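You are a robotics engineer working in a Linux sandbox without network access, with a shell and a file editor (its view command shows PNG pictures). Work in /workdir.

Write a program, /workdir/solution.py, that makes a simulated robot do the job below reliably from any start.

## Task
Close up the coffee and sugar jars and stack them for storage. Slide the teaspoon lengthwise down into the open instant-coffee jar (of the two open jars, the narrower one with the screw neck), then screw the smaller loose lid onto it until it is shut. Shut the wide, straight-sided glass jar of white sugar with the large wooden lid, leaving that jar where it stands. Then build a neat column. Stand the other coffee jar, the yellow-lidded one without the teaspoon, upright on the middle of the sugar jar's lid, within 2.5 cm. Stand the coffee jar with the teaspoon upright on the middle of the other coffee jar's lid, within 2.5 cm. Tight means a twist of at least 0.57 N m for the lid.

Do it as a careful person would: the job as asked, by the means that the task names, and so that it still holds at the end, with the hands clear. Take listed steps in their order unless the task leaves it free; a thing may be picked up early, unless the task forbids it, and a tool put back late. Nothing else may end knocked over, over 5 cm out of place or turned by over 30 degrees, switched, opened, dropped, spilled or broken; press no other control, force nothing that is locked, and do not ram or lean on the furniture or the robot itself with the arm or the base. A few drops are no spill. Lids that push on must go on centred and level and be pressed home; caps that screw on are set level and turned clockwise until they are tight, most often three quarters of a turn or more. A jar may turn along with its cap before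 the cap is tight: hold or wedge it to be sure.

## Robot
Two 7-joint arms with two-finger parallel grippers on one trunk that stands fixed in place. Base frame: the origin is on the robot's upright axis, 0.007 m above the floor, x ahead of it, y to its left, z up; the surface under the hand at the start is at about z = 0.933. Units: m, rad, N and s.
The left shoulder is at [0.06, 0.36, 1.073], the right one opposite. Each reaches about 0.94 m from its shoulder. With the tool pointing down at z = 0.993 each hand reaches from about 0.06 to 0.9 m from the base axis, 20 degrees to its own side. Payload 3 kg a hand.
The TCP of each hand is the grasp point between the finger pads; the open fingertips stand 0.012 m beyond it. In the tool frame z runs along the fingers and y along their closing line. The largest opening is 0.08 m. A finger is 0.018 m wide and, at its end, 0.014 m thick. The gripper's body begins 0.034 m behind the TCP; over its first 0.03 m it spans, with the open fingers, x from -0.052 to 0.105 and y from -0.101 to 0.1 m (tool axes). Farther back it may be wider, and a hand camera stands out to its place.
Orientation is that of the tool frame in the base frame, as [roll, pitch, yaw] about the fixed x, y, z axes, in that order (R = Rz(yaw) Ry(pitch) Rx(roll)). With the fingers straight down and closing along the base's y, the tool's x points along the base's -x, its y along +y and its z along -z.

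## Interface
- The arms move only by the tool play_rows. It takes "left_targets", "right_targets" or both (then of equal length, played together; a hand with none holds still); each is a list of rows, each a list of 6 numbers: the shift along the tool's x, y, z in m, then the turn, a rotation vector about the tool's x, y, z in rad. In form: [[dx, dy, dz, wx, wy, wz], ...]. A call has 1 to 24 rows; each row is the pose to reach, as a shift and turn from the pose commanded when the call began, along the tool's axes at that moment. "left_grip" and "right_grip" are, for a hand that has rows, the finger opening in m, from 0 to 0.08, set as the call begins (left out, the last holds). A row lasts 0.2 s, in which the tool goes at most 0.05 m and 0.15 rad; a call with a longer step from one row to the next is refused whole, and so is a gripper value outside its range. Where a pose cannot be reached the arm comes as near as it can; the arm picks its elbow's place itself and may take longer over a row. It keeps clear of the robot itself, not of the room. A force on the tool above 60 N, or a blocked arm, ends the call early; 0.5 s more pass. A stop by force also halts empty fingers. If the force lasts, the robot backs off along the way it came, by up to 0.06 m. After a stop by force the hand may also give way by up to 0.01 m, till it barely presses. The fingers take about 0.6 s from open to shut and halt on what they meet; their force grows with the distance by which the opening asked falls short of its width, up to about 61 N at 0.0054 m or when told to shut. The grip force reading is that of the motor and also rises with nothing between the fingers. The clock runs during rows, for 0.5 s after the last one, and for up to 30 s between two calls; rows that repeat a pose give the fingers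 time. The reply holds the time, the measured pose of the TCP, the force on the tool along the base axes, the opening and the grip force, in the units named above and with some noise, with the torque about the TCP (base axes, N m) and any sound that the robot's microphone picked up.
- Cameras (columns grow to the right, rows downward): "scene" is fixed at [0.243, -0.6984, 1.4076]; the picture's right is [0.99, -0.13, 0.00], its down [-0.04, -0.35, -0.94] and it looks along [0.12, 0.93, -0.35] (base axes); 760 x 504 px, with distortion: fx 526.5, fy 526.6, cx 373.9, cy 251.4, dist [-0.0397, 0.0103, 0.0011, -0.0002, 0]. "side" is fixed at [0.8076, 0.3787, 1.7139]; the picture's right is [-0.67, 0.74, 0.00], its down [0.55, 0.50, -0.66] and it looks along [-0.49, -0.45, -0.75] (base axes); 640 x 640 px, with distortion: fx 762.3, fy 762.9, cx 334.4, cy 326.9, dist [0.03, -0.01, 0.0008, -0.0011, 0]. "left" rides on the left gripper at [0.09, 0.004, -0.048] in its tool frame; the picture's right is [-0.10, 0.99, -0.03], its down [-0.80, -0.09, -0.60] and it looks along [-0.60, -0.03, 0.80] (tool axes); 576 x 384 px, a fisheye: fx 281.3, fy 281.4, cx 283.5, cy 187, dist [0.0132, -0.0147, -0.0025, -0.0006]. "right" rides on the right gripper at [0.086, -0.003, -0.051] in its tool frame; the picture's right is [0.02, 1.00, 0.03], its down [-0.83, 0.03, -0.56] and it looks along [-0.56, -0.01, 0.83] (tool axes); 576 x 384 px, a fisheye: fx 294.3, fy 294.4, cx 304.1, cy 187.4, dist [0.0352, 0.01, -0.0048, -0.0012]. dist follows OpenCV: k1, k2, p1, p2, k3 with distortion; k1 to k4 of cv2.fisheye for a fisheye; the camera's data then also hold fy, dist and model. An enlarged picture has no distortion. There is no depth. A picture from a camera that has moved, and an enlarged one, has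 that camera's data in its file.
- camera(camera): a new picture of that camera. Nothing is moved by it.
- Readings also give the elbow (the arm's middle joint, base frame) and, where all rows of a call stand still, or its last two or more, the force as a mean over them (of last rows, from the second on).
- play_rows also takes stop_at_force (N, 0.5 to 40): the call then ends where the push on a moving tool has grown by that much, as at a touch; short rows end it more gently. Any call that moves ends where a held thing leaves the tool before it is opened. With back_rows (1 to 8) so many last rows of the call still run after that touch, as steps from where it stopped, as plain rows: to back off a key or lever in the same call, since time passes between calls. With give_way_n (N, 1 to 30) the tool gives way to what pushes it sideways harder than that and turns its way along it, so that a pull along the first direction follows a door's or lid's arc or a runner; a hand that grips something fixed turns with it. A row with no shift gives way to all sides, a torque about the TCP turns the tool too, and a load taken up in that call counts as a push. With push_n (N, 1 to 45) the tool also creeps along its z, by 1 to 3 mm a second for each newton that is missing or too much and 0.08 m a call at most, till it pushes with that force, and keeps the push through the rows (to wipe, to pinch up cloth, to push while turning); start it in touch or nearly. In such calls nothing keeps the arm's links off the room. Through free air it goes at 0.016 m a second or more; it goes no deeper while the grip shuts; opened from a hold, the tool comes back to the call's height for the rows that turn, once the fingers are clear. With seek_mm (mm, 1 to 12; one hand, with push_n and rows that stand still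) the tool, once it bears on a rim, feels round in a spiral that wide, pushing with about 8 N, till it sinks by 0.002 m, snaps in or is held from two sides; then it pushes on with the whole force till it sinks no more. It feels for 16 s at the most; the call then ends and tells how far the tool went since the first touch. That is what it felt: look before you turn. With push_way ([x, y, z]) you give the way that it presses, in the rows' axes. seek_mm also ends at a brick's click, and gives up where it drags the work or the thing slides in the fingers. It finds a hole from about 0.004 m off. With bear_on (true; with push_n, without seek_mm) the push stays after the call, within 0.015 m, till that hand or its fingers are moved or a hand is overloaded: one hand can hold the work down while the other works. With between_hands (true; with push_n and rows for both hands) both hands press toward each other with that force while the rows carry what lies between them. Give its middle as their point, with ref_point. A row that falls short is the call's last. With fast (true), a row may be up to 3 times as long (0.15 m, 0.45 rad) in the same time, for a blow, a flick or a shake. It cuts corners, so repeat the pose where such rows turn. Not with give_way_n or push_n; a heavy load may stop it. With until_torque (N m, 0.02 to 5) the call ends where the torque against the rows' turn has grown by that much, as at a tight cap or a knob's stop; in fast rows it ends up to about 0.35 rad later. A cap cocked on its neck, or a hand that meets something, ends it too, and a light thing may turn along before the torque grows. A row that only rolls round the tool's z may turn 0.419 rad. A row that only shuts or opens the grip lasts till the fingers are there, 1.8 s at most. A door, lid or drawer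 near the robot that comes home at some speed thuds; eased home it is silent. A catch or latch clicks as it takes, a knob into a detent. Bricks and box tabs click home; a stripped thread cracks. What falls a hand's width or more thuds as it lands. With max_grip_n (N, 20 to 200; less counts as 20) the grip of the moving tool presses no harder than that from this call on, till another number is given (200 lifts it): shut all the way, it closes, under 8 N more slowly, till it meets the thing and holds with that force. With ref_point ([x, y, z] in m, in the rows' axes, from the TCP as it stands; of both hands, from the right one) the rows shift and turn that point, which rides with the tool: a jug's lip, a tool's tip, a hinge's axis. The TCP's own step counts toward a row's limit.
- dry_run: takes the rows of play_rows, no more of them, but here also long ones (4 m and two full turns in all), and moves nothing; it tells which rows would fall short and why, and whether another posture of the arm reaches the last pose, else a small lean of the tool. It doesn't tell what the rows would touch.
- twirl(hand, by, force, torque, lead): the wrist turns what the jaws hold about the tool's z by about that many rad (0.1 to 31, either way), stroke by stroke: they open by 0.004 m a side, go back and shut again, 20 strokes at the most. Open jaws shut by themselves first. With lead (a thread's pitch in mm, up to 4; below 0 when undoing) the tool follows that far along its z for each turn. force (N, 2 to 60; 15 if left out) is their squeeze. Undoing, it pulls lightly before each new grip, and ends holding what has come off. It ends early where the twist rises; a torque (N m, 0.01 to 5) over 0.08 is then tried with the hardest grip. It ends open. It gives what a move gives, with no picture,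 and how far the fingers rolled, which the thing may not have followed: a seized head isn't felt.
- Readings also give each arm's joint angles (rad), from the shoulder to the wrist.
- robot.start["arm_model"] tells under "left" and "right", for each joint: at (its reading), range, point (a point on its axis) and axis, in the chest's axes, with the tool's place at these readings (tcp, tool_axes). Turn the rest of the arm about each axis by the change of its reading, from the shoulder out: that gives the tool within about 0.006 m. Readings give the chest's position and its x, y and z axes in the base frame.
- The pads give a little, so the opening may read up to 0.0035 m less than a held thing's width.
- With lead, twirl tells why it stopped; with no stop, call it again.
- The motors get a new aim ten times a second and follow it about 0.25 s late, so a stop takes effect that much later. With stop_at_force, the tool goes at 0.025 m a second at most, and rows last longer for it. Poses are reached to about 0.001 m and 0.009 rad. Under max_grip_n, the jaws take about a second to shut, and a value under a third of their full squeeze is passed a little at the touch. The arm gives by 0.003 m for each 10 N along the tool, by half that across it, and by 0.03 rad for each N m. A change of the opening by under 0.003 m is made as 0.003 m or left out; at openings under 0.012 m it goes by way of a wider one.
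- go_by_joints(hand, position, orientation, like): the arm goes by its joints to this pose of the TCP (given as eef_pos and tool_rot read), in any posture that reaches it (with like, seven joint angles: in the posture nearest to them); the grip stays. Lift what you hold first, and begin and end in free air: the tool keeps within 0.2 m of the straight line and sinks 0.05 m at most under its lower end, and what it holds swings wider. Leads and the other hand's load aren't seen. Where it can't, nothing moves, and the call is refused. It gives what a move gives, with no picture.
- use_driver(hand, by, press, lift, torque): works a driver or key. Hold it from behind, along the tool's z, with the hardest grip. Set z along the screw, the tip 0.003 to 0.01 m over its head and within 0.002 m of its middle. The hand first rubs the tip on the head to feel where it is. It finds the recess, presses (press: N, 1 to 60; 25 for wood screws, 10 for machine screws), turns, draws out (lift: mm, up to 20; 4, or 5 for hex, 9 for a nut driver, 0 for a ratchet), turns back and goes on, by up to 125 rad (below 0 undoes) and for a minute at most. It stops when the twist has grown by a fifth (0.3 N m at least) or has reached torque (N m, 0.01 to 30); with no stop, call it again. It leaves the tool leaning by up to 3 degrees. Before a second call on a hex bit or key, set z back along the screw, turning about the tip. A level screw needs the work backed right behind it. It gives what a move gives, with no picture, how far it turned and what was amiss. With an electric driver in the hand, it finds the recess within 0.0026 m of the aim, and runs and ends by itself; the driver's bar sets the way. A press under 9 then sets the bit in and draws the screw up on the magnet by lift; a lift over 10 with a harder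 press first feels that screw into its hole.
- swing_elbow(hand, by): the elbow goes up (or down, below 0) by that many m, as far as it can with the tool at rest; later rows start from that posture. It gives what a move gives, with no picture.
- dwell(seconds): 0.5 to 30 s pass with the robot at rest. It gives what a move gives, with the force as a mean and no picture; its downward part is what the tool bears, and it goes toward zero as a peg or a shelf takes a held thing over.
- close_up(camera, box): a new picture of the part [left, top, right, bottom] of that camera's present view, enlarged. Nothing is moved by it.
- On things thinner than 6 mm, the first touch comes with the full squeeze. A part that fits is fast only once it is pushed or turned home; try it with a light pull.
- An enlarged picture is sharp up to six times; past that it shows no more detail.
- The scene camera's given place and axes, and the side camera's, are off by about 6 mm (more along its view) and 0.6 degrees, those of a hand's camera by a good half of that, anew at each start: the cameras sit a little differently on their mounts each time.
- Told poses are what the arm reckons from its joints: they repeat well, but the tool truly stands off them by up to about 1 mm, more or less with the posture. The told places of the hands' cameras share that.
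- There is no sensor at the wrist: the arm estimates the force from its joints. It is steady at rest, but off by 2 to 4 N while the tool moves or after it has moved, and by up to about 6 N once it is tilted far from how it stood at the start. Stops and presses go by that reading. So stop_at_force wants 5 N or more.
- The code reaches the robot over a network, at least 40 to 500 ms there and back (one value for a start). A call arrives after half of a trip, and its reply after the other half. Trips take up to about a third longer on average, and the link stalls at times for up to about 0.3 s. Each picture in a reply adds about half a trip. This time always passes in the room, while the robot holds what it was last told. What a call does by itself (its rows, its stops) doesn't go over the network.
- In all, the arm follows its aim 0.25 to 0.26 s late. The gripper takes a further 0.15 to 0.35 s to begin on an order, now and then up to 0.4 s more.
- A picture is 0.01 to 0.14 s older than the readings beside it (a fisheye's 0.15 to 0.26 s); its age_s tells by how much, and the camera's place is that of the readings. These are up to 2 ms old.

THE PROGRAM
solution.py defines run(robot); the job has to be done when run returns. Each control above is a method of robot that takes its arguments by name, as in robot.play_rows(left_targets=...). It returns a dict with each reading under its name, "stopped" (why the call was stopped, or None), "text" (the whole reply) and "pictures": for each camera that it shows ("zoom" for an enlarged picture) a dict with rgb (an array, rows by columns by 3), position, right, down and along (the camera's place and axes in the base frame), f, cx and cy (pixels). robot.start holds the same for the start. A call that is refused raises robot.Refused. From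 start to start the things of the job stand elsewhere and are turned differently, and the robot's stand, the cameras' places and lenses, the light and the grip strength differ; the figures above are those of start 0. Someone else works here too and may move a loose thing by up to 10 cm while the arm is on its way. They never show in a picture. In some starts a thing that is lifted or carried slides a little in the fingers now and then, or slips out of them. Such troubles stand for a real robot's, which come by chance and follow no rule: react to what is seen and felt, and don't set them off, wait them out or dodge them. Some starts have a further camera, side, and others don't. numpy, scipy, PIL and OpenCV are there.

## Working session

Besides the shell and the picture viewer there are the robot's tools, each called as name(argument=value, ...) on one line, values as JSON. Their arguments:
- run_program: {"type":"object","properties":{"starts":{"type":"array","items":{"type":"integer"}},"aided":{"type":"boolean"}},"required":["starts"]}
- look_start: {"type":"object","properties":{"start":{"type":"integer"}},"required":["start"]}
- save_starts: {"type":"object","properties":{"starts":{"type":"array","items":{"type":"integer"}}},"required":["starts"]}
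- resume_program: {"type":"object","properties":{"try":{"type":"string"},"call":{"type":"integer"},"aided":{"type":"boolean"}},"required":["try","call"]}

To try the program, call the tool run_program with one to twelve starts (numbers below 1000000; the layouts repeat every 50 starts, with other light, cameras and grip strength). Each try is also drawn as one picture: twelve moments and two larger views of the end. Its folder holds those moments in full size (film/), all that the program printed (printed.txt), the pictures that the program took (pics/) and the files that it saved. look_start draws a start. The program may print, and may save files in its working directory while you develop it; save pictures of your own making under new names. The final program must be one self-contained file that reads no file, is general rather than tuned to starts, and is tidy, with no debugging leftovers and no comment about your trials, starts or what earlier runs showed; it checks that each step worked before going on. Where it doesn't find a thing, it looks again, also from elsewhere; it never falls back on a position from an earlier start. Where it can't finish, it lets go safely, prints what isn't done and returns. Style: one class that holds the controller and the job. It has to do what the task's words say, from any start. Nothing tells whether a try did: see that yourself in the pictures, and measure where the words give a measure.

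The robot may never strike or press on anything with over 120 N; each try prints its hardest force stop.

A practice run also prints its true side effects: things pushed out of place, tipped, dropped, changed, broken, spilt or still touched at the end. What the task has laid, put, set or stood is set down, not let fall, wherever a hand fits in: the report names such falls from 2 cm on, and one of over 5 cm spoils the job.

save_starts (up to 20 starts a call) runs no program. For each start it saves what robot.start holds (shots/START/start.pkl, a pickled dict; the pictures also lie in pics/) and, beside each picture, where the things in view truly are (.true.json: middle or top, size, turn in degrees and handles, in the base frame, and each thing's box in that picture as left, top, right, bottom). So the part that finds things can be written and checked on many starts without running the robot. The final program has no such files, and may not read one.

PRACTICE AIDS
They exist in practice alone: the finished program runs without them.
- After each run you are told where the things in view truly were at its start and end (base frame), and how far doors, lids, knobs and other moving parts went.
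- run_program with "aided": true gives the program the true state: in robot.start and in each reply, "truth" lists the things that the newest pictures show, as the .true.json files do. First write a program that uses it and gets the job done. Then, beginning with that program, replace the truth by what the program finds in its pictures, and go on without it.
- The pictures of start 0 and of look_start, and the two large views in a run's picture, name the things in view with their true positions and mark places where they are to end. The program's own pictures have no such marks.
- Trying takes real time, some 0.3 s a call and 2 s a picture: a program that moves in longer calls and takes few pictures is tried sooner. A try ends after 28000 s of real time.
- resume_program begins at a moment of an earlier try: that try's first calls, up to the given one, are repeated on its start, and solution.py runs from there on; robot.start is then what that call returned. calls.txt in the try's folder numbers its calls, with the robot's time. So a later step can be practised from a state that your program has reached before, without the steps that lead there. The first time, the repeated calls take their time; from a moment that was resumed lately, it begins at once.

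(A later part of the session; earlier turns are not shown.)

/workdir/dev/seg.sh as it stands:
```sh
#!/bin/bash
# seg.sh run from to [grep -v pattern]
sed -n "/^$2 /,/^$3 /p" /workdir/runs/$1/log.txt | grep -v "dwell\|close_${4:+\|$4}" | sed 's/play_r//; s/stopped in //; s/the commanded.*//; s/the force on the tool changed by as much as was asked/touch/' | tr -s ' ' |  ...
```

```bash
cd /workdir; cat src/e_look.py; cat dev/log.py dev/seeing.py
```

```text
    # ------------------------------------------------------------ what is known of the scene

    def top_of(self, name):
        """The middle of a standing thing's top, or of a lying thing's outline."""
        look = self.looks[name]
        return self.things[name] + [0, 0, SIZES[look][1] if look in SIZES else np.median(PROFILES[look][:, 2])]

    def on_table(self, name):
        return name not in self.things or bool(self.things[name][2] < self.table + 0.05)

    def place(self, name, foot):
        """Take a thing to stand about there, and forget where it stood before."""
        self.things[name], slot = np.array(foot, float), SLOT[name]
        keep = np.eye(len(self.doubt))
        keep[slot:slot + 3] = 0
        keep[slot + 2, SLOT["table"]] = 1
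        self.doubt = keep @ self.doubt @ keep.T
        self.doubt[slot:slot + 3, slot:slot + 3] += np.diag([0.015, 0.015, 0.001]) ** 2

    def correct(self, slopes, error, noise):
        """Kalman update of mounts, table and things. Tells whether the measurement was credible."""
        rows = np.zeros((len(error), len(self.doubt)))
        for name, slope in slopes.items():
            rows[:, SLOT[name]:SLOT[name] + slope.shape[1]] = slope
        trust = np.linalg.inv(rows @ self.doubt @ rows.T + noise)
        if error @ trust @ error > 25:
            return False
        gain = self.doubt @ rows.T @ trust
        change, self.doubt = gain @ error, self.doubt - gain @ rows @ self.doubt
        self.table += change[SLOT["table"]]
        for group in (self.mount, self.things):
            for name, value in group.items():
                group[name] = value + change[SLOT[name]:SLOT[name] + len(value)]
        return True

    def sight(self, view, name, reach):
        """Where a view shows a thing, within reach of its known place: x, y and turn. None if it doesn't."""
        foot, look, fits = self.things[name], self.looks[name], []
        if look in PROFILES:
            for flip in (0, np.pi) if look == "spoon" else (0,):
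                outlines = partial(lying_outlines, look, foot, self.yaws[name] + flip)
                change, scores = fit_outline(view, outlines, (reach, reach, reach))
                head = np.split(scores, 3)[1]
                fits.append((min(scores.mean(), head.mean()), *change[:2], flip + change[2] / PROFILES[look][-1, 0]))
        else:
            change, scores = fit_outline(view, partial(round_outlines, look, foot, view["eye"]), (reach, reach, 0))
            fits.append((scores.mean(), *change[:2], 0.0))
        quality, *change = max(fits)
        self.seen(view, name, np.array(change), quality)
        return np.array(change) if quality > PLAIN_ENOUGH[look] else None

    def measure(self, picture, name, noise):
        """Improve the place of a thing, and the camera's mount, by a picture. Tells whether it shows the thing."""
        view, tool = self.view_of(picture), picture["tool"]
        change = self.sight(view, name, 0.014)
        if change is None:
            return False
        self.yaws[name] += change[2]
        ray = self.top_of(name) - view["eye"]
        flatten = np.c_[np.eye(2), -ray[:2] / ray[2]]
        by_mount = flatten @ np.c_[-tool, np.cross(np.eye(3), ray) @ tool]
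        return self.correct({name: flatten, picture["hand"]: by_mount}, change[:2], noise ** 2 * flatten @ flatten.T)

    # ------------------------------------------------------------ looking

    def lens_of(self, hand):
        """The data of a hand's camera, with its pose in the tool frame."""
        view, tool = view_from(self.now["pictures"][hand]), self.tool_axes(hand)
        return dict(view, eye=(view["eye"] - self.reading(hand, "eef_pos")) @ tool, axes=tool.T @ view["axes"])

    def view_of(self, picture):
        return view_from(picture, *(self.mount[picture["hand"]].reshape(2, 3) @ picture["tool"].T))

    def picture(self, hand, point=None, radius=0.0):
        """A picture by a hand at rest: the whole, or enlarged around a point."""
        self.call("dwell", seconds=0.5)
        lens, tool = self.lenses[hand], self.tool_axes(hand)
        if point is None:
            return dict(self.call("camera", camera=hand)["pictures"][hand], hand=hand, tool=tool)
        point, size = (point - self.reading(hand, "eef_pos")) @ tool, np.array(lens["rgb"].shape[1::-1])
        half = min(lens["f"] * radius / np.linalg.norm(point - lens["eye"]), size[1] / 2)
        middle = np.clip(project(lens, point), half, size - half)
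        box = np.r_[middle - half, middle + half].astype(int).tolist()
        return dict(self.call("close_up", camera=hand, box=box)["pictures"]["zoom"], hand=hand, tool=tool)

    def look_at(self, point, distance, slants, leans, price):
        """Turn a hand's camera on a point; a hand that holds something does so itself. Returns the hand.

        The slant is that of the line of sight, and the lean its angle from the fingers.
        """
        options, posts = [], [post for post in self.posts() if np.linalg.norm(post[:2] - point[:2]) > 0.04]
        for hand, heading, slant, lean in itertools.product(self.held or HANDS, HEADINGS, slants, leans):
            eye = point + distance * np.r_[np.sin(slant) * compass(heading), np.cos(slant)]
            pose = pose_at(eye, heading, lean - slant, self.lenses[hand]["eye"])
            pose[2] = max(pose[2], self.table + CLEAR + 0.04 + LOADS.get(self.held.get(hand), 0.0))
            blocked = ramp(post_clearance(np.linspace(point, eye, 9)[None, 3:], 0, posts)[0], 0.07, 0)
            options.append(({hand: [pose]}, price(heading) + 5 * slant + 8 * blocked + 0.5 * (hand in self.parked)))
        return next(iter(self.begin(options, "look at the table")))

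    def survey(self, lost=None):
        """Find the loose things on the table. While one is missing, look again from other places."""
        for shift in ((0, 0), (0.1, 0.07), (-0.05, -0.09)):
            pictures = []
            for x, y, best in VIEWPOINTS + (((*self.things[lost][:2], np.pi),) if lost else ()):
                with contextlib.suppress(Blocked):
                    hand = self.look_at(np.array([x + shift[0], y + shift[1], self.table]), 0.52, (0,), (0.45,),
                                        lambda heading: 4 * np.sin(heading - best) ** 2)
                    pictures.append(self.picture(hand))
            missing = self.find_things(pictures, lost) if pictures else list(self.looks)
            if not missing:
                return
        raise Trouble("not in sight: " + ", ".join(NAMES[name] for name in missing))

    def find_things(self, pictures, lost):
        """Place the things on the table, and the lost one last. Returns those that the pictures don't show."""
        cues = [cues_of(self.view_of(picture), self.table) for picture in pictures]
        wanted = [name for name in self.looks if self.on_table(name) and name not in (lost, *self.held.values())
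                  and (name != "sugar" or self.on_table("wood"))] + [lost] * bool(lost)
        for name in list(wanted):
            looks = ("full", "fallen") if self.looks[name] in ("full", "fallen") else (self.looks[name],)
            if any(self.find(name, look, pictures, cues, wanted) for look in looks):
                wanted.remove(name)
        bare = cue_map([self.view_of(picture) for picture in pictures], cues, "table", self.table, self.posts(wanted))
        self.room, self.clutter = table_maps(bare, list(self.things.values()))
        return wanted

    def find(self, name, look, pictures, cues, unplaced):
        """Place a thing where the pictures agree on that look, near the others. Tells whether they do."""
        taken = [place for other, place in self.things.items() if other not in (*unplaced, *self.held.values())]
        views, yaws = [self.view_of(picture) for picture in pictures], np.zeros(MAP.shape[:2])
        if look in PROFILES:
            votes, yaws = lying_likeness(views, cues, look, self.table, self.posts(unplaced))
        else:
            votes = vote(views, [likeness(view, cue, look, self.table) for view, cue in zip(views, cues)],
                         self.table + SIZES[look][1])
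        among = distance_map(list(self.things.values())) * len(self.things) / (0.5 + 0.25 * len(self.things))
        votes *= (distance_map(taken) > 0.05) / (1 + among ** 4)
        odds = votes * (votes > LIKE_ENOUGH[look])
        if name in self.things:
            moved = distance_map(self.things[name])
            odds *= 1 + ramp(moved, 0.3, 0.1) + 4 * ramp(moved, 0.05, 0.02)
        for place in (place for other, place in self.not_at if other == name):
            odds *= np.where(distance_map(place) < 0.05, 0.2, 1)
        self.voted(name + look[:2], votes)
        if not odds.any():
            return False
        best = np.unravel_index(odds.argmax(), odds.shape)
        self.place(name, np.r_[MAP[best], self.table])
        self.looks[name], self.yaws[name] = look, yaws[best]
        for picture, view in zip(pictures, views):
            if look in ("wood", "cap", "full") and coverage(view, self.top_of(name)[2])[best] > 0.45:
                self.measure(picture, name, 0.0012)
        return True

    def inspect(self, name):
        """Measure a thing from two sides. Tells whether it is about where it was thought to be."""
        headings, seen = [], 0
        slants = (0.1, 0.4, 0.8, 1.1) if self.looks[name] in ("wood", "cap", "full") else (0.1, 0.2)
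        while seen < 2 and len(headings) - seen < 2:
            top = self.top_of(name)
            hand = self.look_at(top, max(0.2, self.table + 0.385 - top[2]), slants, (0.28, 0.5),
                                lambda heading: sum(1 + np.cos(heading - other) for other in headings[-1:]))
            seen += self.measure(self.picture(hand, top, 0.11 if self.looks[name] in PROFILES else 0.075), name, 0.0005)
            headings.append(self.aim[hand][3])
        return seen == 2

    def locate(self, name):
        """Measure a thing's place. Where it isn't as expected, search the table for it."""
        for _ in range(4):
            if self.inspect(name):
                return
            self.not_at.append((name, self.things[name]))
            self.survey(lost=name)
        raise Trouble(f"the {NAMES[name]} cannot be made out")

    def still_there(self, hand, name):
        """Whether the hand that hovers over a thing sees it in its known place."""
        view = self.view_of(self.picture(hand, self.top_of(name), 0.1 if self.looks[name] in PROFILES else 0.065))
        change = self.sight(view, name, 0.012)
        return change is not None and np.hypot(*change[:2]) < 0.004 + 2 * self.doubt.diagonal()[SLOT["table"]] ** 0.5


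    def spoon_in_jar(self):
        """Whether, from two sides, something shows against the plain floor of the open jar."""
        foot, around = self.things["jar"], AROUND / 4
        for side in (0.0, np.pi):
            hand = self.look_at(foot, 0.385, (0.05,), (0.28, 0.5), lambda heading: 1 + np.sin(heading - side))
            view = self.view_of(self.picture(hand, foot, 0.13))
            floor = sample(view, blur(view["tones"][..., 0], 0.0016 * view["f"]),
                           foot + np.dstack([around.real, around.imag, np.zeros(around.shape)]))
            self.floor(np.percentile(np.abs(floor - blur(floor, 3))[abs(around) < 0.022], 92))
            if np.percentile(np.abs(floor - blur(floor, 3))[abs(around) < 0.022], 92) < 0.055:
                return False
        return True

# ======== dev only
import pickle, time
np.set_printoptions(suppress=True, precision=4, linewidth=200)
_print=print; _log=open('log.txt','w')
def print(*a): _print(*a,file=_log,flush=True)
def say(*a): _print(*a); print(*a)
class Logged(Job):
    VERBOSE=True
    def __init__(s, robot):
        s.n=0; s.tr={}; s.inhand={}; s.t0=time.process_time(); s.data=[]
        super().__init__(robot)
        s.track(robot.start)
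    def note(s,purpose,costs):
        print(f'  plan {purpose}: best {costs.min():.2f} ok {(costs<50).sum()}/{len(costs)} cpu {time.process_time()-s.t0:.0f}')
    def track(s,rep):
        th=[t for t in rep.get('truth') or [] if 'centre' in t and 'size' in t]
        tops=[t['top'][:2] for t in rep.get('truth') or [] if t['name']=='coffee jar' and 'top' in t]
        new={}
        val=lambda t: np.r_[t['centre'],t['yaw'],t['tilt'],t['foot_top_z']]
        for t in th:
            c=np.array(t['centre'])
            if t['name']=='teaspoon': new['spoon']=val(t)
            elif t['name'].startswith('glass'): new['sugar']=val(t)
            elif t['name']=='lid' and max(t['size'])>0.09: new['wood']=val(t)
        js=[t for t in th if t['name']=='coffee jar']
        for t in js:
            c=np.array(t['centre'])
            if 'jar' in s.tr and 'full' in s.tr:
                if len(js)==2:
                    o=np.array([u for u in js if u is not t][0]['centre']); d=lambda a,k: np.linalg.norm(a-s.tr[k][:3])**0.5
                    k='jar' if d(c,'jar')+d(o,'full')<d(c,'full')+d(o,'jar') else 'full'
                else: k='jar' if np.linalg.norm(c-s.tr['jar'][:3])<np.linalg.norm(c-s.tr['full'][:3]) else 'full'
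            else: k='jar' if any(np.hypot(*(c[:2]-p))<0.01 for p in tops) else 'full'
            new[k]=val(t)
        f=new.get('full',s.tr.get('full'))
        for t in th:
            if t['name']=='lid' and max(t['size'])<0.09 and f is not None and np.linalg.norm(np.array(t['centre'])-f[:3]-[0,0,0.072])>0.035: new['cap']=val(t)
        out=[]
        for k,v in new.items():
            o=s.tr.get(k)
            if o is None or np.abs(v[:3]-o[:3]).max()>0.0005 or np.abs(v[3:5]-o[3:5]).max()>0.5:
                rel=''
                for h in HANDS:
                    d=(v[:3]-s.reading(h,'eef_pos'))@s.tool_axes(h)
                    if np.linalg.norm(d)<0.11: rel+=f' in {h[0]} {(d*1000).round(0)}'
                out.append(f'      ~ {k} {v[:3]} yaw {v[3]:.0f} tilt {v[4]:.0f} z {v[5:]}{rel}')
            s.tr[k]=v
            for h in HANDS:
                d=(v[:3]-s.reading(h,'eef_pos'))@s.tool_axes(h); key=(k,h)
                if s.held.get(h)==k or (k=='wood' and np.linalg.norm(d)<0.07 and np.linalg.norm(s.reading(h,'contact_force')[:2])>7):
                    if key in s.inhand and np.linalg.norm(d-s.inhand[key])>0.0035 and v[5]-s.table>0.005: say(f'  slide {s.n} {k} {h[0]} {((d-s.inhand[key])*1000).round(0)} tilt {v[4]:.0f} h {v[5]-s.table:.2f}')
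                    s.inhand[key]=d
                else: s.inhand.pop(key,None)
            if o is not None and np.linalg.norm(v[:2]-o[:2])>0.004 and k in s.things and k not in s.held.values() and not getattr(s,'dragging',0) and not (k=='wood' and any(a=='wood' for a,b in s.inhand)):
                say(f'  moved {s.n} {k} {((v-o)[:3]*1000).round(0)} yaw {v[3]-o[3]:.0f} tilt {v[4]:.0f} hands {[round(float(np.linalg.norm(o[:3]-s.reading(h,"eef_pos"))),2) for h in HANDS]}')
        if out: print('\n'.join(out))
    def call(s,control,**a):
        s.n+=1
        try: rep=super().call(control,**a)
        except s.robot.Refused as e:
            print(s.n,control,'REFUSED',e,a if control!='play_rows' else ''); raise
        hs=[h for h in HANDS if h+'_targets' in a or a.get('hand')==h]
        if len(s.held)==2: hs=HANDS
        r=s.reading
        txt=' | '.join(f"{h[0]} {r(h,'eef_pos')} h{np.degrees(s.measured(h)[3]):.0f} t{np.degrees(s.measured(h)[4]):.0f} F{r(h,'contact_force')} Tz {r(h,'torque')[2]} g {r(h,'finger_gap')}" for h in hs)
        for l in rep['text'].split('\n'):
            if 'heard' in l and (s.lid_caught is False or 'snap' not in l): say('  ',s.n,l)
        extra=[l for l in rep['text'].split('\n') if 'heard' in l or 'reach' in l or (control=='twirl' and not l.startswith(('left_','right_','chest','head')))]
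        print(s.n,f"{rep.get('t',0):.0f}s",control[:6],txt,('STOP '+rep['stopped'][:150]) if rep['stopped'] else '',extra or '')
        if rep['stopped'] and 'limit' in rep['stopped']: print('   joints',[r(h,'joint angles') for h in hs])
        s.track(rep)
        return rep
class Seeing(Logged):
    """vision in control, truth only for the log"""
    KEEP=True
    def err(s,name):
        if name not in s.tr or name not in s.things: return '?'
        v=s.tr[name]; e=(s.things[name]-np.r_[v[:2],v[5]])*1000
        return ' '.join('%.1f'%x for x in e)+(' yaw %.1f'%np.degrees(wrap(s.yaws['spoon']-np.radians(v[3]))) if name=='spoon' else '')
    def seen(s,view,name,change,q): print(f'    fit {name} {(change*1000).round(1)} q {q:.2f}'); s.lastq=q; s.lastc=change
    def voted(s,name,m):
        i=np.unravel_index(m.argmax(),m.shape); d=np.linalg.norm(MAP-MAP[i],axis=-1)
        s.votes.append(f'{name[:2]}{name[-2:] if name[-2:]!=name[:2] else str()} {m[i]:.2f}/{(m*(d>0.06)).max():.2f}')
    def find_things(s,p,lost):
        s.votes=[]; r=super().find_things(p,lost)
        print('  survey',s.n,len(p),*s.votes,r); print('    errs',' | '.join(k+' '+s.err(k) for k in s.things))
        s.surveys=getattr(s,'surveys',0)+1
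        if (r or s.surveys>1) and s.surveys<6: say('  survey',s.n,len(p),*s.votes,r)
        return r
    def picture(s,hand,point=None,radius=0):
        p=super().picture(hand,point,radius)
        if s.KEEP:
            import inspect
            f=inspect.stack()[1]
            pickle.dump(dict(n=s.n,pic=dict(p,rgb=cv2.imencode('.png',p['rgb'])[1]),tag=getattr(s,'tag',None) or f.function,name=f.frame.f_locals.get('name'),tr=dict(s.tr),things=dict(s.things),mount=dict(s.mount),table=s.table,held=dict(s.held),looks=dict(s.looks),yaw=s.yaws.get('spoon'),yaws=dict(s.yaws),tcp=s.reading(hand,'eef_pos')),open('pics.pkl','ab'))
        return p
    def locate(s,name):
        super().locate(name); print('  located',name,s.err(name))
    def still_there(s,hand,name):
        ok=super().still_there(hand,name)
        (print if ok else say)(f'  there? {s.n} {name} {ok} {(s.lastc*1000).round(1)} q {s.lastq:.2f} true err',s.err(name))
        return ok
    def snap(s,tag,hand,point=None,radius=0,name=None):
        s.tag=tag; s.picture(hand,point,radius); s.tag=None
    def tip(s,hand,d): return s.reading(hand,'eef_pos')+s.tool_axes(hand)@np.array(d,float)
    def hand_over(s,giver,end,way):
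        h=super().hand_over(giver,end,way); s.snap('taken',h)
        v=s.tr['spoon']; print('  spoon in hand',((v[:3]-s.reading(h,'eef_pos'))@s.tool_axes(h)*1000).round(0)); return h
    def correct(s,slopes,error,noise):
        t=s.table; ok=super().correct(slopes,error,noise)
        if 'table' in slopes: print('  felt',error,ok,'table err before %.1f after %.1f'%((t-s.tr['sugar'][5])*1e3,(s.table-s.tr['sugar'][5])*1e3))
        elif not ok: print('    gate refused',error)
        return ok
    def drag_lid(s,spot):
        say('  drag',s.n,spot[:2]); super().drag_lid(spot); s.dragging=0
    def touch_down(s,hand,*a):
        import inspect
        s.dragging=inspect.stack()[1].function=='drag_lid'; return super().touch_down(hand,*a)
    def push_down(s,hand):
        super().push_down(hand); (print if s.lid_caught else say)('  pressed',s.reading(hand,'contact_force')[2],'caught',s.lid_caught)
    def carry(s,name,foot,make_room=True):
        if not make_room: say('  shift',s.n,name,foot[:2])
        super().carry(name,foot,make_room)
    def floor(s,v): s.floors=getattr(s,'floors',[])+[int(v*1000)]
    def report(s):
        for c in ('scene','side'):
            with contextlib.suppress(s.robot.Refused): s.call('camera',camera=c)
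        t=s.tr; d=lambda a,b: ((t[a][:3]-t[b][:3])*1000).round(0).astype(int).tolist() if a in t and b in t else None
        say('END',s.n,'caught',s.lid_caught,'wood',d('wood','sugar'),'full',d('full','wood'),'jar',d('jar','full'),'cap',d('cap','jar'),'spoon',d('spoon','jar'),'floor',getattr(s,'floors',0))
def run(robot):
    j=Seeing(robot); j.run(); j.report()
```

```bash
cd /workdir; cat runs/040_start36/printed.txt | cut -c1-220 | tail -20; dev/seg.sh 040_start36 262 280; echo ......; dev/seg.sh 040_start36 338 360
```

```text
  slide 52 spoon r [4. 1. 6.] tilt 49 h 0.33
  drag 179 [0.34 0.02]
Trouble 271 while standing the full coffee jar on the sugar jar: a move ended early (stopped in row 4 (right hand): the held thing left the tool; the commanded pose is now the measured one)
  survey 310 7 jafu 0.62/0.10 fu 0.10/0.08 fufa 0.97/0.22 []
Trouble 346 while standing the full coffee jar on the sugar jar: a move ended early (stopped in row 5 (left hand): the held thing left the tool; the commanded pose is now the measured one)
The job is done.
END 436 caught True wood [0, 0, 85] full [1, -6, 94] jar [1, -1, 167] cap [0, 0, 72] spoon [1, 2, -15] floor [181, 179]
 fit full [0.4 0.2 0. ] q 0.75
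 located full -1.1 -1.0 1.7
 plan reach the full coffee jar: best 0.08 ok 146/360 cpu 44
263 526s go_by_ r [ 0.5017 -0.0378 1.2413] h300 t0 F[-0.9 0. 0.9] Tz 0.0 g 0.0035 
264 527s r [ 0.5022 -0.0373 1.2416] h300 t0 F[-0.9 1. 1.3] Tz 0.19 g 0.0801 
265 529s r [ 0.5022 -0.037 1.1639] h300 t0 F[0.8 0.8 1.4] Tz 0.23 g 0.0801 
 fit full [0.7 0.4 0. ] q 0.77
 there? 267 full True [0.7 0.4 0. ] q 0.77 true err -1.1 -1.0 1.7
268 535s r [ 0.5022 -0.0371 1.0937] h300 t0 F[0.6 0.3 0.7] Tz 0.22 g 0.0801 
269 537s r [ 0.5023 -0.0371 1.0939] h300 t0 F[0.6 0.1 0.8] Tz 0.23 g 0.0658 
270 539s r [ 0.5021 -0.0373 1.1293] h300 t0 F[ 0.9 1.1 -4.5] Tz 0.02 g 0.0658 
 ~ full [ 0.502 -0.036 1.057] yaw -126 tilt 0 z [0.976 1.139] in r [-1. -1. 72.]
271 541s r [ 0.5017 -0.0374 1.2104] h300 t0 F[ 0.6 -0.2 0.2] Tz 0.13 g 0.0 STOP row 4 (right hand): the held thing left the tool; 
 ~ full [0.585 0.057 0.981] yaw 126 tilt 90 z [0.925 1.037]
Trouble 271 while standing the full coffee jar on the sugar jar: a move ended early (row 4 (right hand): the held thing left the tool; 
 ~ full [0.544 0.115 0.981] yaw 126 tilt 90 z [0.924 1.037]
273 546s r [ 0.5016 -0.0373 1.2704] h300 t0 F[ 0.9 -0.5 0.4] Tz -0.2 g 0.0 
 plan look at the table: best 0.70 ok 135/192 cpu 44
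274 548s go_by_ r [ 0.3899 -0.2137 1.2592] h240 t10 F[ 0.5 -0.4 2.1] Tz 0.07 g 0.0 
 ~ cap [0.603 0.157 0.98 ] yaw 126 tilt 90 z [0.934 1.027]
 fit wood [ 0.2 -0.4 0. ] q 0.76
 plan look at the table: best 0.91 ok 135/192 cpu 45
277 554s go_by_ r [ 0.3665 -0.3219 1.2593] h90 t10 F[1.8 1.8 0.1] Tz -0.05 g 0.0 
 fit wood [-0.3 0.5 0. ] q 0.76
 located wood -0.6 -0.3 0.9
 plan look at the table: best 0.77 ok 153/192 cpu 45
280 558s go_by_ r [ 0.5245 -0.0699 1.2437] h120 t23 F[ 1.9 -0.7 0.9] Tz 0.33 g 0.0 
......
338 670s go_by_ l [0.5468 0.1172 1.2411] h-30 t25 F[-2.1 2.7 1.5] Tz 0.1 g 0.0801 
339 670s l [0.5468 0.1171 1.241 ] h330 t25 F[-2. 2.5 1.3] Tz 0.1 g 0.0801 
340 672s l [0.5469 0.1169 1.1639] h330 t25 F[-1.8 2. 1.6] Tz 0.09 g 0.0801 
 fit full [-1. 0.9 0. ] q 0.76
 there? 342 full True [-1. 0.9 0. ] q 0.76 true err 0.6 -0.0 1.6
343 678s l [0.5473 0.1169 1.0947] h330 t25 F[-0.4 1.2 2.7] Tz -0.06 g 0.0801 
344 680s l [0.5472 0.1168 1.0948] h330 t25 F[-0.4 1.2 2.5] Tz -0.05 g 0.0648 
345 682s l [0.5472 0.1169 1.1299] h330 t25 F[-2.8 2.7 -4.7] Tz 0.03 g 0.0648 
 ~ full [0.548 0.116 1.057] yaw 78 tilt 0 z [0.976 1.139] in l [-30. 0. 67.]
346 683s l [0.5469 0.1174 1.2254] h330 t25 F[ 0.2 1.3 -0.5] Tz 0.05 g 0.0147 STOP row 5 (left hand): the held thing left the tool; 
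 ~ full [0.547 0.112 1.022] yaw 76 tilt 1 z [0.94 1.105]
Trouble 346 while standing the full coffee jar on the sugar jar: a move ended early (row 5 (left hand): the held thing left the tool; 
 ~ full [0.552 0.125 1.022] yaw 76 tilt 0 z [0.94 1.103]
348 688s l [0.5475 0.1175 1.2854] h330 t25 F[-2.7 1.9 1.2] Tz 0.03 g 0.0 
 plan look at the table: best 0.71 ok 137/192 cpu 55
349 691s go_by_ l [ 0.3461 -0.229 1.2417] h300 t23 F[-1.4 2.6 -1.5] Tz -0.01 g 0.0 
 fit wood [1.3 0.5 0. ] q 0.74
 plan look at the table: best 1.24 ok 137/192 cpu 55
 plan park an arm: best 1.10 ok 4/4 cpu 55
352 695s go_by_ l [0.6257 0.2374 1.3115] h435 t4 F[-4.2 -1.1 1.6] Tz 0.14 g 0.0 
353 699s go_by_ l [0.42 0.6601 1.3912] h569 t0 F[-1.1 1.5 2.3] Tz 0.03 g 0.0 
354 701s go_by_ r [ 0.3949 -0.3122 1.2588] h120 t10 F[1.1 0.2 1.5] Tz 0.05 g 0.0 
 fit wood [-0.2 0.2 0. ] q 0.75
 located wood -0.4 -0.2 0.6
 plan look at the table: best 0.89 ok 126/192 cpu 56
357 705s go_by_ r [ 0.5237 -0.1311 1.2785] h121 t10 F[1.4 0. 1.4] Tz 0.3 g 0.0 
358 706s go_by_ r [0.571 0.0832 1.2437] h120 t23 F[1.4 0. 0.9] Tz 0.16 g 0.0 
```

```bash
cd /workdir; dev/seg.sh 040_start27 134 143; echo ......; dev/seg.sh 040_start30 275 283; echo ......; dev/seg.sh 040_start39 60 70; echo ......; dev/seg.sh 040_start29 48 60; grep REFUSED runs/040_start29/log.txt | cut -c1-700
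```

```text
134 287s l [0.3277 0.1189 1.0932] h168 t0 F[-2.1 2.6 -0.4] Tz -0.09 g 0.0799 
135 290s l [0.3276 0.1187 1.0933] h168 t0 F[-2. 2.5 -0.3] Tz -0.06 g 0.065 
136 291s l [0.3277 0.1186 1.0932] h168 t-0 F[-3.5 3.8 6.6] Tz -0.06 g 0.065 
 ~ jar [0.328 0.118 1.023] yaw 104 tilt 0 z [0.941 1.104] in l [-0. -0. 70.]
 ~ cap [0.328 0.118 1.095] yaw 86 tilt 0 z [1.082 1.108] in l [-0. -1. -2.]
137 295s l [0.3281 0.1183 1.0926] h59 t-0 F[-0.9 0.5 7.5] Tz -0.09 g 0.065 
 ~ spoon [0.325 0.118 1.009] yaw -164 tilt 66 z [0.941 1.076] in l [-1. -3. 84.]
 ~ jar [0.328 0.118 1.023] yaw 48 tilt 0 z [0.941 1.104] in l [ 0. 0. 70.]
 ~ cap [0.328 0.118 1.095] yaw -22 tilt 0 z [1.082 1.108] in l [-0. 0. -2.]
138 300s l [0.3283 0.1184 1.0926] h-50 t0 F[-2. 3.5 9.9] Tz -0.09 g 0.065 
 ~ spoon [0.329 0.122 1.009] yaw 87 tilt 66 z [0.941 1.076] in l [-2. -3. 84.]
 ~ jar [0.328 0.119 1.023] yaw -61 tilt 0 z [0.941 1.104] in l [-1. -0. 70.]
 ~ cap [0.328 0.119 1.095] yaw -131 tilt 0 z [1.082 1.108] in l [-1. -0. -2.]
139 301s l [0.328 0.1188 1.0926] h-50 t0 F[-0.9 1.7 -0.8] Tz -0.13 g 0.065 
sunk 0.0005999999999999339
140 303s l [0.328 0.119 1.1282] h-50 t0 F[-2.8 2.1 -1.8] Tz -0.12 g 0.0551 STOP row 6 (left hand): the held thing left the tool; 
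 ~ spoon [0.329 0.123 1.009] yaw 88 tilt 66 z [0.941 1.076]
 ~ jar [0.328 0.12 1.023] yaw -60 tilt 0 z [0.941 1.104] in l [ -1. -0. 105.]
 ~ cap [0.328 0.12 1.095] yaw -130 tilt 0 z [1.082 1.108] in l [-1. -1. 33.]
Trouble 140 while tightening the cap: a move ended early (row 6 (left hand): the held thing left the tool; 
142 308s l [0.3279 0.1193 1.1885] h-50 t0 F[-2. 2.7 -1.8] Tz -0.19 g 0.0 
143 310s l [0.3283 0.1196 1.2418] h-50 t0 F[-2.4 3. -0.1] Tz -0.12 g 0.0 
......
 fit full [0.2 0. 0. ] q 0.75
 there? 276 full True [0.2 0. 0. ] q 0.75 true err 0.3 -0.4 0.5
277 576s r [0.5734 0.0863 1.0907] h330 t25 F[ 2.1 1.7 -1.7] Tz -0.03 g 0.08 
278 578s r [0.5734 0.0863 1.0908] h330 t25 F[ 2.2 1.6 -1.8] Tz -0.06 g 0.0655 
279 580s r [0.5736 0.0866 1.1259] h330 t25 F[ 2.4 1.1 -7.4] Tz 0.0 g 0.0644 
 ~ full [0.575 0.086 1.034] yaw 61 tilt 0 z [0.952 1.115] in r [-37. -0. 84.]
280 582s r [0.5725 0.0866 1.209 ] h330 t25 F[ 1.2 1.8 -1. ] Tz -0.15 g 0.0 STOP row 4 (right hand): the held thing left the tool; 
 ~ full [0.568 0.086 1.02 ] yaw 61 tilt 3 z [0.936 1.104]
Trouble 280 while standing the full coffee jar on the sugar jar: a move ended early (row 4 (right hand): the held thing left the tool; 
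 ~ full [0.572 0.086 1.019] yaw 61 tilt 0 z [0.937 1.1 ]
282 587s r [0.5727 0.0867 1.2685] h330 t25 F[ 1.6 0.4 -1.1] Tz -0.05 g 0.0 
 plan look at the table: best 0.85 ok 120/192 cpu 41
283 590s go_by_ r [ 0.4735 -0.258 1.2381] h240 t23 F[ 0.7 0.7 -1.2] Tz -0.13 g 0.0 
......
60 109s r [ 0.4202 -0.1199 1.3209] h210 t-25 F[-0.5 1.6 1. ] Tz -0.17 g 0.0086 
 ~ spoon [ 0.445 -0.107 1.263] yaw 28 tilt 65 z [1.196 1.329] in l [-24. -1. 2.] in r [-1. -1. 64.]
61 110s l [ 0.4436 -0.1068 1.2873] h210 t82 F[-0.5 -2.5 4.6] Tz -0.37 g 0.0115 | r [ 0.4204 -0.1201 1.3208] h210 t-25 F[0.1 0.6 1. ] Tz -0.19 g 0.0086 
62 112s l [ 0.4437 -0.1068 1.2873] h210 t82 F[-0.7 -2.7 4.5] Tz -0.38 g 0.0353 | r [ 0.4203 -0.1201 1.3209] h210 t-25 F[0.1 0.6 1. ] Tz -0.17 g 0.0086 
63 114s l [ 0.5293 -0.0565 1.301 ] h210 t82 F[-3. -3.2 2.2] Tz -0.38 g 0.0353 
65 0s camera 
 spoon in hand [-1. -1. 64.]
 plan look at the table: best 0.86 ok 26/48 cpu 11
 plan park an arm: best 0.88 ok 4/4 cpu 11
66 118s go_by_ l [0.5434 0.2589 1.3459] h215 t30 F[-1.9 -1.6 2.8] Tz -0.06 g 0.0353 
67 120s go_by_ l [0.3003 0.6202 1.3901] h209 t0 F[ 0.1 -1. 0.5] Tz -0.17 g 0.0353 
 ~ spoon [ 0.444 -0.107 1.262] yaw 28 tilt 65 z [1.196 1.329] in r [-1. -0. 65.]
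 68 heard: thud
68 123s go_by_ r [0.4105 0.0064 1.3383] h302 t-1 F[ 1. -0.3 -0.8] Tz -0.06 g 0.0 STOP stopped (right hand): the held thing left the tool; 
 ~ spoon [ 0.479 -0.13 0.959] yaw 121 tilt 42 z [0.944 0.975]
Trouble 68 while putting the teaspoon into the coffee jar: the right arm was stopped (stopped (right hand): the held thing left the tool; 
 ~ spoon [ 0.474 -0.134 0.948] yaw 120 tilt 18 z [0.937 0.96 ]
70 128s r [0.4093 0.0057 1.3987] h302 t-1 F[ 0.3 -0.2 -0.5] Tz -0.08 g 0.0 
......
48 83s l [0.2867 0.031 0.9599] h531 t43 F[-0.6 0.7 2.5] Tz 0.3 g 0.0347 STOP row 12 (left hand): touch; 
49 84s l [0.2858 0.031 0.961 ] h531 t43 F[-1.6 0.3 2.3] Tz 0.39 g 0.0347 
50 86s l [0.2867 0.0308 0.9608] h531 t43 F[-1.6 0.2 2.9] Tz 0.41 g 0.0056 
 ~ spoon [0.297 0.029 0.952] yaw -9 tilt 0 z [0.944 0.959] in l [-14. -0. -1.]
 felt [0.0001] True table err before 0.9 after 1.0
51 88s l [0.2859 0.0311 1.0195] h531 t43 F[ 0.7 -1.3 1.2] Tz 0.09 g 0.0056 
 ~ spoon [0.296 0.03 1.01 ] yaw -9 tilt 0 z [1.003 1.017] in l [-14. 0. -0.]
52 91s l [0.2863 0.0314 1.3555] h531 t43 F[-0.2 -2.3 0.9] Tz -0.02 g 0.0056 
 ~ spoon [0.297 0.03 1.346] yaw -9 tilt 0 z [1.339 1.353] in l [-14. 0. -1.]
 plan hand the teaspoon over: best 0.55 ok 43/192 cpu 14
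53 go_by_joints REFUSED it found no way there; nothing moved {'hand': 'left', 'position': [0.4790844016784282, 0.016619929842583876, 1.354992895214227], 'like': [0.17447805504389513, 0.344392491937424
54 93s go_by_ l [ 0.347 -0.0099 1.3443] h551 t74 F[-2.2 -1.1 1.2] Tz 0.21 g 0.0056 
 ~ spoon [ 0.351 -0.01 1.331] yaw 9 tilt 31 z [1.288 1.374] in l [-14. 0. -0.]
55 go_by_joints REFUSED it found no way there; nothing moved {'hand': 'left', 'position': [0.4790844016784282, 0.016619929842583876, 1.354992895214227], 'like': [0.17447805504389513, 0.344392491937424
56 95s go_by_ l [ 0.4052 -0.008 1.3504] h561 t91 F[-1.6 0.1 0.8] Tz 0.33 g 0.0056 
 ~ spoon [ 0.406 -0.009 1.336] yaw 18 tilt 48 z [1.28 1.393] in l [-14. -1. -1.]
57 go_by_joints REFUSED it found no way there; nothing moved {'hand': 'left', 'position': [0.4790844016784282, 0.016619929842583876, 1.354992895214227], 'like': [0.17447805504389513, 0.344392491937424
Trouble 57 while putting the teaspoon into the coffee jar: the left arm found no way to its pose
 ~ spoon [ 0.405 -0.009 1.336] yaw 18 tilt 47 z [1.28 1.393] in l [-14. -0. 0.]
59 100s l [ 0.4049 -0.0084 1.3799] h561 t91 F[-2.5 -0.5 1.1] Tz 0.19 g 0.0056 
 ~ spoon [ 0.405 -0.009 1.366] yaw 20 tilt 48 z [1.31 1.422] in l [-14. -0. -0.]
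 plan put the teaspoon down: best 1.93 ok 4/100 cpu 14
60 100s l [ 0.4048 -0.0084 1.3797] h561 t91 F[-2.5 -0.5 1.1] Tz 0.19 g 0.0056 
53 go_by_joints REFUSED it found no way there; nothing moved {'hand': 'left', 'position': [0.4790844016784282, 0.016619929842583876, 1.354992895214227], 'like': [0.17447805504389513, 0.34439249193742427, 0.1516334648224987, 1.5496325475863646, 1.664508066053227, 2.3304143898663874, 1.4319110681165534], 'orientation': [5.461151983938961e-17, -1.2481317742872458, 0.5235987755982985]}
55 go_by_joints REFUSED it found no way there; nothing moved {'hand': 'left', 'position': [0.4790844016784282, 0.016619929842583876, 1.354992895214227], 'like': [0.17447805504389513, 0.34439249193742427, 0.1516334648224987, 1.5496325475863646, 1.664508066053227, 2.3304143898663874, 1.4319110681165534], 'orientation': [5.461151983938961e-17, -1.2481317742872458, 0.5235987755982985]}
57 go_by_joints REFUSED it found no way there; nothing moved {'hand': 'left', 'position': [0.4790844016784282, 0.016619929842583876, 1.354992895214227], 'like': [0.17447805504389513, 0.34439249193742427, 0.1516334648224987, 1.5496325475863646, 1.6645080660532268, 2.3304143898663874, 1.4319110681165534], 'orientation': [5.461151983938961e-17, -1.2481317742872458, 0.5235987755982985]}
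327 go_by_joints REFUSED it found no way there; nothing moved {'hand': 'left', 'position': [0.22, 0.72, 1.395024016078087], 'like': [-1.145228704570918, -0.3472404074157864, -0.004953736944486642, 1.584626375857594, -0.0018024754086097827, 1.9044598028926174, -0.6504250483425383], 'orientation': [-3.141592653589793, -0.0, -2.641592653589793]}
```

```bash
cd /workdir; for r in runs/03[4-9]_* runs/040_*; do n=$(grep -c "left the tool" $r/printed.txt); s=$(grep -c "slide" $r/printed.txt); echo "$r lost $n slides $s $(grep 'left the tool' $r/printed.txt | sed 's/: .*row/ row/; s/(.*//; s/Trouble//' | tr '\n' ';' | cut -c1-160)"; done | grep -v "lost 0 slides 0"
```

```text
runs/035_start0 lost 0 slides 2 
runs/038_start11 lost 0 slides 1 
runs/038_start16 lost 0 slides 1 
runs/038_start25 lost 1 slides 1  40 while putting the teaspoon into the coffee jar row 4 ;
runs/038_start28 lost 0 slides 2 
runs/039_start10 lost 1 slides 8  200 while standing the full coffee jar on the sugar jar row 9 ;
runs/040_start27 lost 1 slides 0  140 while tightening the cap row 6 ;
runs/040_start29 lost 0 slides 1 
runs/040_start30 lost 1 slides 2  280 while standing the full coffee jar on the sugar jar row 4 ;
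runs/040_start31 lost 0 slides 1 
runs/040_start36 lost 2 slides 1  271 while standing the full coffee jar on the sugar jar row 4 ; 346 while standing the full coffee jar on the sugar jar row 5 ;
runs/040_start37 lost 0 slides 2 
runs/040_start39 lost 1 slides 1  68 while putting the teaspoon into the coffee jar: the right arm was stopped ;
```

```bash
cd /workdir; dev/seg.sh 040_start36 310 338 "plan\|fit"; cat > solution.py <<'E'
def run(robot):
    robot.dwell(seconds=2)
E
cat dev/res.py dev/r9.py; sed -n '268,273p' runs/040_start36/calls.txt | cut -c1-200
```

```text
310 0s camera 
 survey 310 7 jafu 0.62/0.10 fu 0.10/0.08 fufa 0.97/0.22 []
 errs wood -0.6 -0.3 0.9 | full 6.0 -4.0 17.3 | sugar -0.2 -0.3 1.2 | jar -0.2 -0.7 1.3
 survey 310 7 jafu 0.62/0.10 fu 0.10/0.08 fufa 0.97/0.22 []
311 610s go_by_ r [0.5226 0.1086 1.2434] h-0 t23 F[-0.2 -1.4 1.4] Tz 0.13 g 0.0 
314 616s go_by_ r [ 0.2998 -0.6201 1.3912] h151 t0 F[0.6 0.1 0.3] Tz 0.05 g 0.0 
 ~ cap [0.603 0.157 0.98 ] yaw 126 tilt 90 z [0.934 1.027]
315 618s go_by_ l [0.5854 0.1092 1.2552] h180 t10 F[-0.7 2.4 1.1] Tz 0.09 g 0.0497 
 ~ cap [0.356 0.298 1.094] yaw -83 tilt 0 z [1.081 1.107]
 located full 0.8 -0.3 18.0
318 622s go_by_ l [0.6042 0.1576 1.2216] h215 t58 F[-1.8 1.3 0.8] Tz 0.03 g 0.0497 
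319 623s l [0.6044 0.1578 1.2214] h215 t58 F[-1.7 1.3 1.3] Tz -0.02 g 0.0798 
320 626s l [0.6045 0.1581 1.0618] h215 t58 F[-0.9 3.1 3.1] Tz 0.11 g 0.0798 
321 631s l [0.6043 0.1579 0.9815] h215 t58 F[-1.8 3.3 3.1] Tz 0.17 g 0.0798 
322 632s l [0.6043 0.158 0.9817] h215 t58 F[-1.7 3.3 3.2] Tz 0.1 g 0.0655 
323 636s l [0.5999 0.1544 1.0422] h216 t35 F[-1.1 1.3 -6. ] Tz 0.06 g 0.0655 
 ~ full [0.545 0.114 1.012] yaw 102 tilt 67 z [0.928 1.096] in l [38. -1. 64.]
324 639s l [0.5867 0.1441 1.0857] h215 t13 F[-1.7 1.6 -5.1] Tz 0.08 g 0.0655 
 ~ full [0.546 0.115 1.032] yaw 87 tilt 44 z [0.934 1.129] in l [37. -0. 64.]
325 642s l [0.5663 0.1301 1.1097] h216 t-9 F[-1.8 3.7 -4.9] Tz -0.1 g 0.0655 
 ~ full [0.546 0.115 1.04 ] yaw 80 tilt 21 z [0.944 1.137] in l [36. -1. 65.]
326 645s l [0.5437 0.1145 1.1061] h215 t-32 F[-1.6 3.3 -3.7] Tz -0.07 g 0.0655 
 ~ full [0.546 0.116 1.032] yaw 78 tilt 1 z [0.95 1.115] in l [37. -0. 64.]
327 648s l [0.5438 0.1145 1.096 ] h215 t-32 F[-1.8 2.3 -0.9] Tz -0.02 g 0.0655 STOP row 11 (left hand): touch; 
 ~ full [0.546 0.116 1.022] yaw 78 tilt 1 z [0.94 1.105] in l [37. -0. 64.]
328 649s l [0.544 0.1146 1.0961] h216 t-32 F[-2.1 1.5 1.3] Tz 0.12 g 0.0703 
 ~ full [0.548 0.116 1.022] yaw 78 tilt 0 z [0.94 1.103] in l [36. -1. 65.]
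329 650s l [0.544 0.1146 1.0961] h215 t-32 F[-2.1 1.7 1.4] Tz 0.11 g 0.0801 
330 653s l [0.5172 0.0954 1.1882] h215 t-32 F[-1.4 2.1 0.9] Tz -0.07 g 0.0801 
331 654s l [0.5172 0.0958 1.2416] h216 t-32 F[-2.5 1.6 -0.6] Tz 0.0 g 0.0801 
332 656s go_by_ l [0.5751 0.1608 1.2568] h240 t10 F[-2.6 -0.2 -0.2] Tz 0.02 g 0.0801 
335 663s go_by_ l [0.5177 0.0702 1.2566] h420 t10 F[-1.7 2.9 1.6] Tz 0.0 g 0.0801 
 located full 0.6 -0.0 1.6
338 670s go_by_ l [0.5468 0.1172 1.2411] h-30 t25 F[-2.1 2.7 1.5] Tz 0.1 g 0.0801 
def resumed(robot,cls=None):
    """a job object for a resumed try"""
    robot.start['arm_model']=ARM
    st=dict(robot.start); st.update(robot.dwell(seconds=0.5)); pics={}; truth=[]
    for c in ('scene','left','right'):
        r=robot.camera(camera=c); pics.update(r['pictures']); truth=r.get('truth')
    st['pictures']=pics; st['truth']=truth; robot.start.update(st)
    return (cls or Seeing)(robot)
class Late(Seeing):
    def take_stock(s): pass
    def stow_spoon(s): pass
    def set_cap(s): pass
    def screw_cap(s): pass
def run(robot):
    j=resumed(robot,Late); j.call('camera',camera='side'); j.call('camera',camera='scene')
    j.table=j.tr['sugar'][5]; j.doubt[12,12]=0.0006**2
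    if j.tr['full'][4]>45: j.tr['full'],j.tr['jar']=j.tr['jar'],j.tr['full']
    del j.looks['spoon'],j.looks['cap']; j.looks['jar']='full'
    for k in ('wood','full','sugar'): j.place(k,np.r_[j.tr[k][:2],j.table])
    j.place('jar',[0.309,0.204,j.table])
    say({k:v[:5].round(3).tolist() for k,v in j.tr.items() if k in('jar','full')})
    j.run(); j.report()
268 534.9 s play_rows
269 537.1 s play_rows
270 538.9 s play_rows
271 540.7 s play_rows
272 543.4 s dwell
273 545.7 s play_rows
```

resume_program(try="040_start36", call=273)

```text
start 36: the program ran to its end; ended at 548 s after 1 calls; force stops 0; side effects: coffee jar tipped; coffee jar/cap was dropped, not set down; picture: runs/041_start36/film.png
truly, at the start (base frame, m): teaspoon middle [0.224, 0.199, 0.948], turned 113.0 degrees; coffee jar top [0.272, 0.021, 0.944], turned -84.0 degrees; coffee jar middle [0.272, 0.021, 1.022], turned -84.0 degrees; glass storage jar middle [0.364, -0.264, 1.022], turned 16.0 degrees; coffee jar middle [0.503, -0.036, 1.022], turned -126.0 degrees; lid middle [0.275, -0.106, 0.953], turned -95.0 degrees; lid middle [0.503, -0.036, 1.094], turned -126.0 degrees; spray bottle trigger middle [0.702, -0.434, 1.166], turned to -0.0 degrees (shut 0.0, open 20.0); spray bottle middle [0.714, -0.47, 1.076], turned -71.0 degrees; saucer middle [0.565, -0.315, 0.951], turned -139.0 degrees
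truly, at the end (base frame, m): teaspoon middle [0.356, 0.3, 1.007], turned 150.0 degrees; coffee jar top [0.356, 0.298, 0.944], turned -146.0 degrees; coffee jar middle [0.356, 0.298, 1.022], turned -146.0 degrees; glass storage jar middle [0.364, -0.264, 1.022], turned 15.0 degrees; coffee jar middle [0.544, 0.115, 0.981], turned 126.0 degrees; lid middle [0.364, -0.264, 1.108], turned -95.0 degrees; lid middle [0.603, 0.157, 0.98], turned 126.0 degrees; lid middle [0.356, 0.298, 1.094], turned -83.0 degrees; saucer middle [0.565, -0.315, 0.951], turned -139.0 degrees
truly, parts that move: spray bottle trigger turns from 0 (shut) to 20 (open) degrees: -0 at the start, -0 to -0 on the way, -0 at the end
```

resume_program(try="040_start36", call=340)

```text
start 36: the program ran to its end; ended at 675 s after 1 calls; force stops 0; side effects: coffee jar/cap was dropped, not set down; picture: runs/042_start36/film.png
truly, at the start (base frame, m): teaspoon middle [0.224, 0.199, 0.948], turned 113.0 degrees; coffee jar top [0.272, 0.021, 0.944], turned -84.0 degrees; coffee jar middle [0.272, 0.021, 1.022], turned -84.0 degrees; glass storage jar middle [0.364, -0.264, 1.022], turned 16.0 degrees; coffee jar middle [0.503, -0.036, 1.022], turned -126.0 degrees; lid middle [0.275, -0.106, 0.953], turned -95.0 degrees; lid middle [0.503, -0.036, 1.094], turned -126.0 degrees; spray bottle trigger middle [0.702, -0.434, 1.166], turned to -0.0 degrees (shut 0.0, open 20.0); spray bottle middle [0.714, -0.47, 1.076], turned -71.0 degrees; saucer middle [0.565, -0.315, 0.951], turned -139.0 degrees
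truly, at the end (base frame, m): coffee jar top [0.356, 0.298, 0.944], turned -146.0 degrees; coffee jar middle [0.356, 0.298, 1.022], turned -146.0 degrees; glass storage jar middle [0.364, -0.264, 1.022], turned 15.0 degrees; coffee jar middle [0.548, 0.116, 1.022], turned 78.0 degrees; lid middle [0.364, -0.264, 1.108], turned -95.0 degrees; lid middle [0.548, 0.116, 1.094], turned 78.0 degrees; lid middle [0.356, 0.298, 1.094], turned -83.0 degrees; badly stained scouring sponge middle [0.635, 0.459, 0.961]; enamel mug middle [0.361, -0.491, 0.98], turned -112.0 degrees
truly, parts that move: spray bottle trigger turns from 0 (shut) to 20 (open) degrees: -0 at the start, -0 to -0 on the way, -0 at the end
```

```bash
cd /workdir; grep "^torque" runs/040_start36/log.txt | tail -2; ls -d runs/* | wc -l; grep -l "END\|job is done" runs/*/printed.txt | wc -l; grep -H "left the tool" runs/*/printed.txt | grep -i trouble | sed 's/printed.txt//; s/: a move.*//; s/: the .*//' | cut -c1-120; echo; grep -H "slide" runs/*/printed.txt | sed 's/printed.txt://' | awk '{print $1,$4}' | sort | uniq -c | awk '{printf "%s %s x%s; ",$2,$3,$1}' | sed 's/runs\///g'; echo; grep -H "not between" runs/*/printed.txt | cut -c1-150
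```

```text
torque 0.295
torque 0.9099999999999999
103
40
runs/011_start1/:TROUBLE 15 a move ended early (stopped in row 6 (right hand)
runs/011_start10/:TROUBLE 14 a move ended early (stopped in row 5 (right hand)
runs/032_start10/:Trouble 142 while tightening the cap
runs/032_start4/:Trouble 112 while tightening the cap
runs/038_start25/:Trouble 40 while putting the teaspoon into the coffee jar
runs/039_start10/:Trouble 200 while standing the full coffee jar on the sugar jar
runs/040_start27/:Trouble 140 while tightening the cap
runs/040_start30/:Trouble 280 while standing the full coffee jar on the sugar jar
runs/040_start36/:Trouble 271 while standing the full coffee jar on the sugar jar
runs/040_start36/:Trouble 346 while standing the full coffee jar on the sugar jar
runs/040_start39/:Trouble 68 while putting the teaspoon into the coffee jar

016_start1/ jar x1; 016_start1/ spoon x2; 016_start10/ cap x2; 016_start10/ spoon x1; 016_start11/ spoon x1; 016_start2/ cap x2; 016_start2/ jar x15; 016_start2/ spoon x2; 016_start3/ spoon x1; 016_start5/ spoon x1; 016_start5/ wood x1; 031_start0/ spoon x1; 031_start0/ wood x2; 031_start18/ cap x1; 031_start18/ spoon x2; 031_start6/ spoon x1; 032_start4/ spoon x1; 032_start7/ jar x1; 032_start7/ spoon x1; 035_start0/ spoon x2; 038_start11/ wood x1; 038_start16/ spoon x1; 038_start25/ spoon x1; 038_start28/ spoon x1; 038_start28/ wood x1; 039_start10/ jar x8; 040_start29/ jar x1; 040_start30/ jar x1; 040_start30/ spoon x1; 040_start31/ jar x1; 040_start36/ spoon x1; 040_start37/ jar x2; 040_start39/ spoon x1; 
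runs/031_start18/printed.txt:Trouble 220 while shutting the sugar jar: the wooden lid is not between the hands
```

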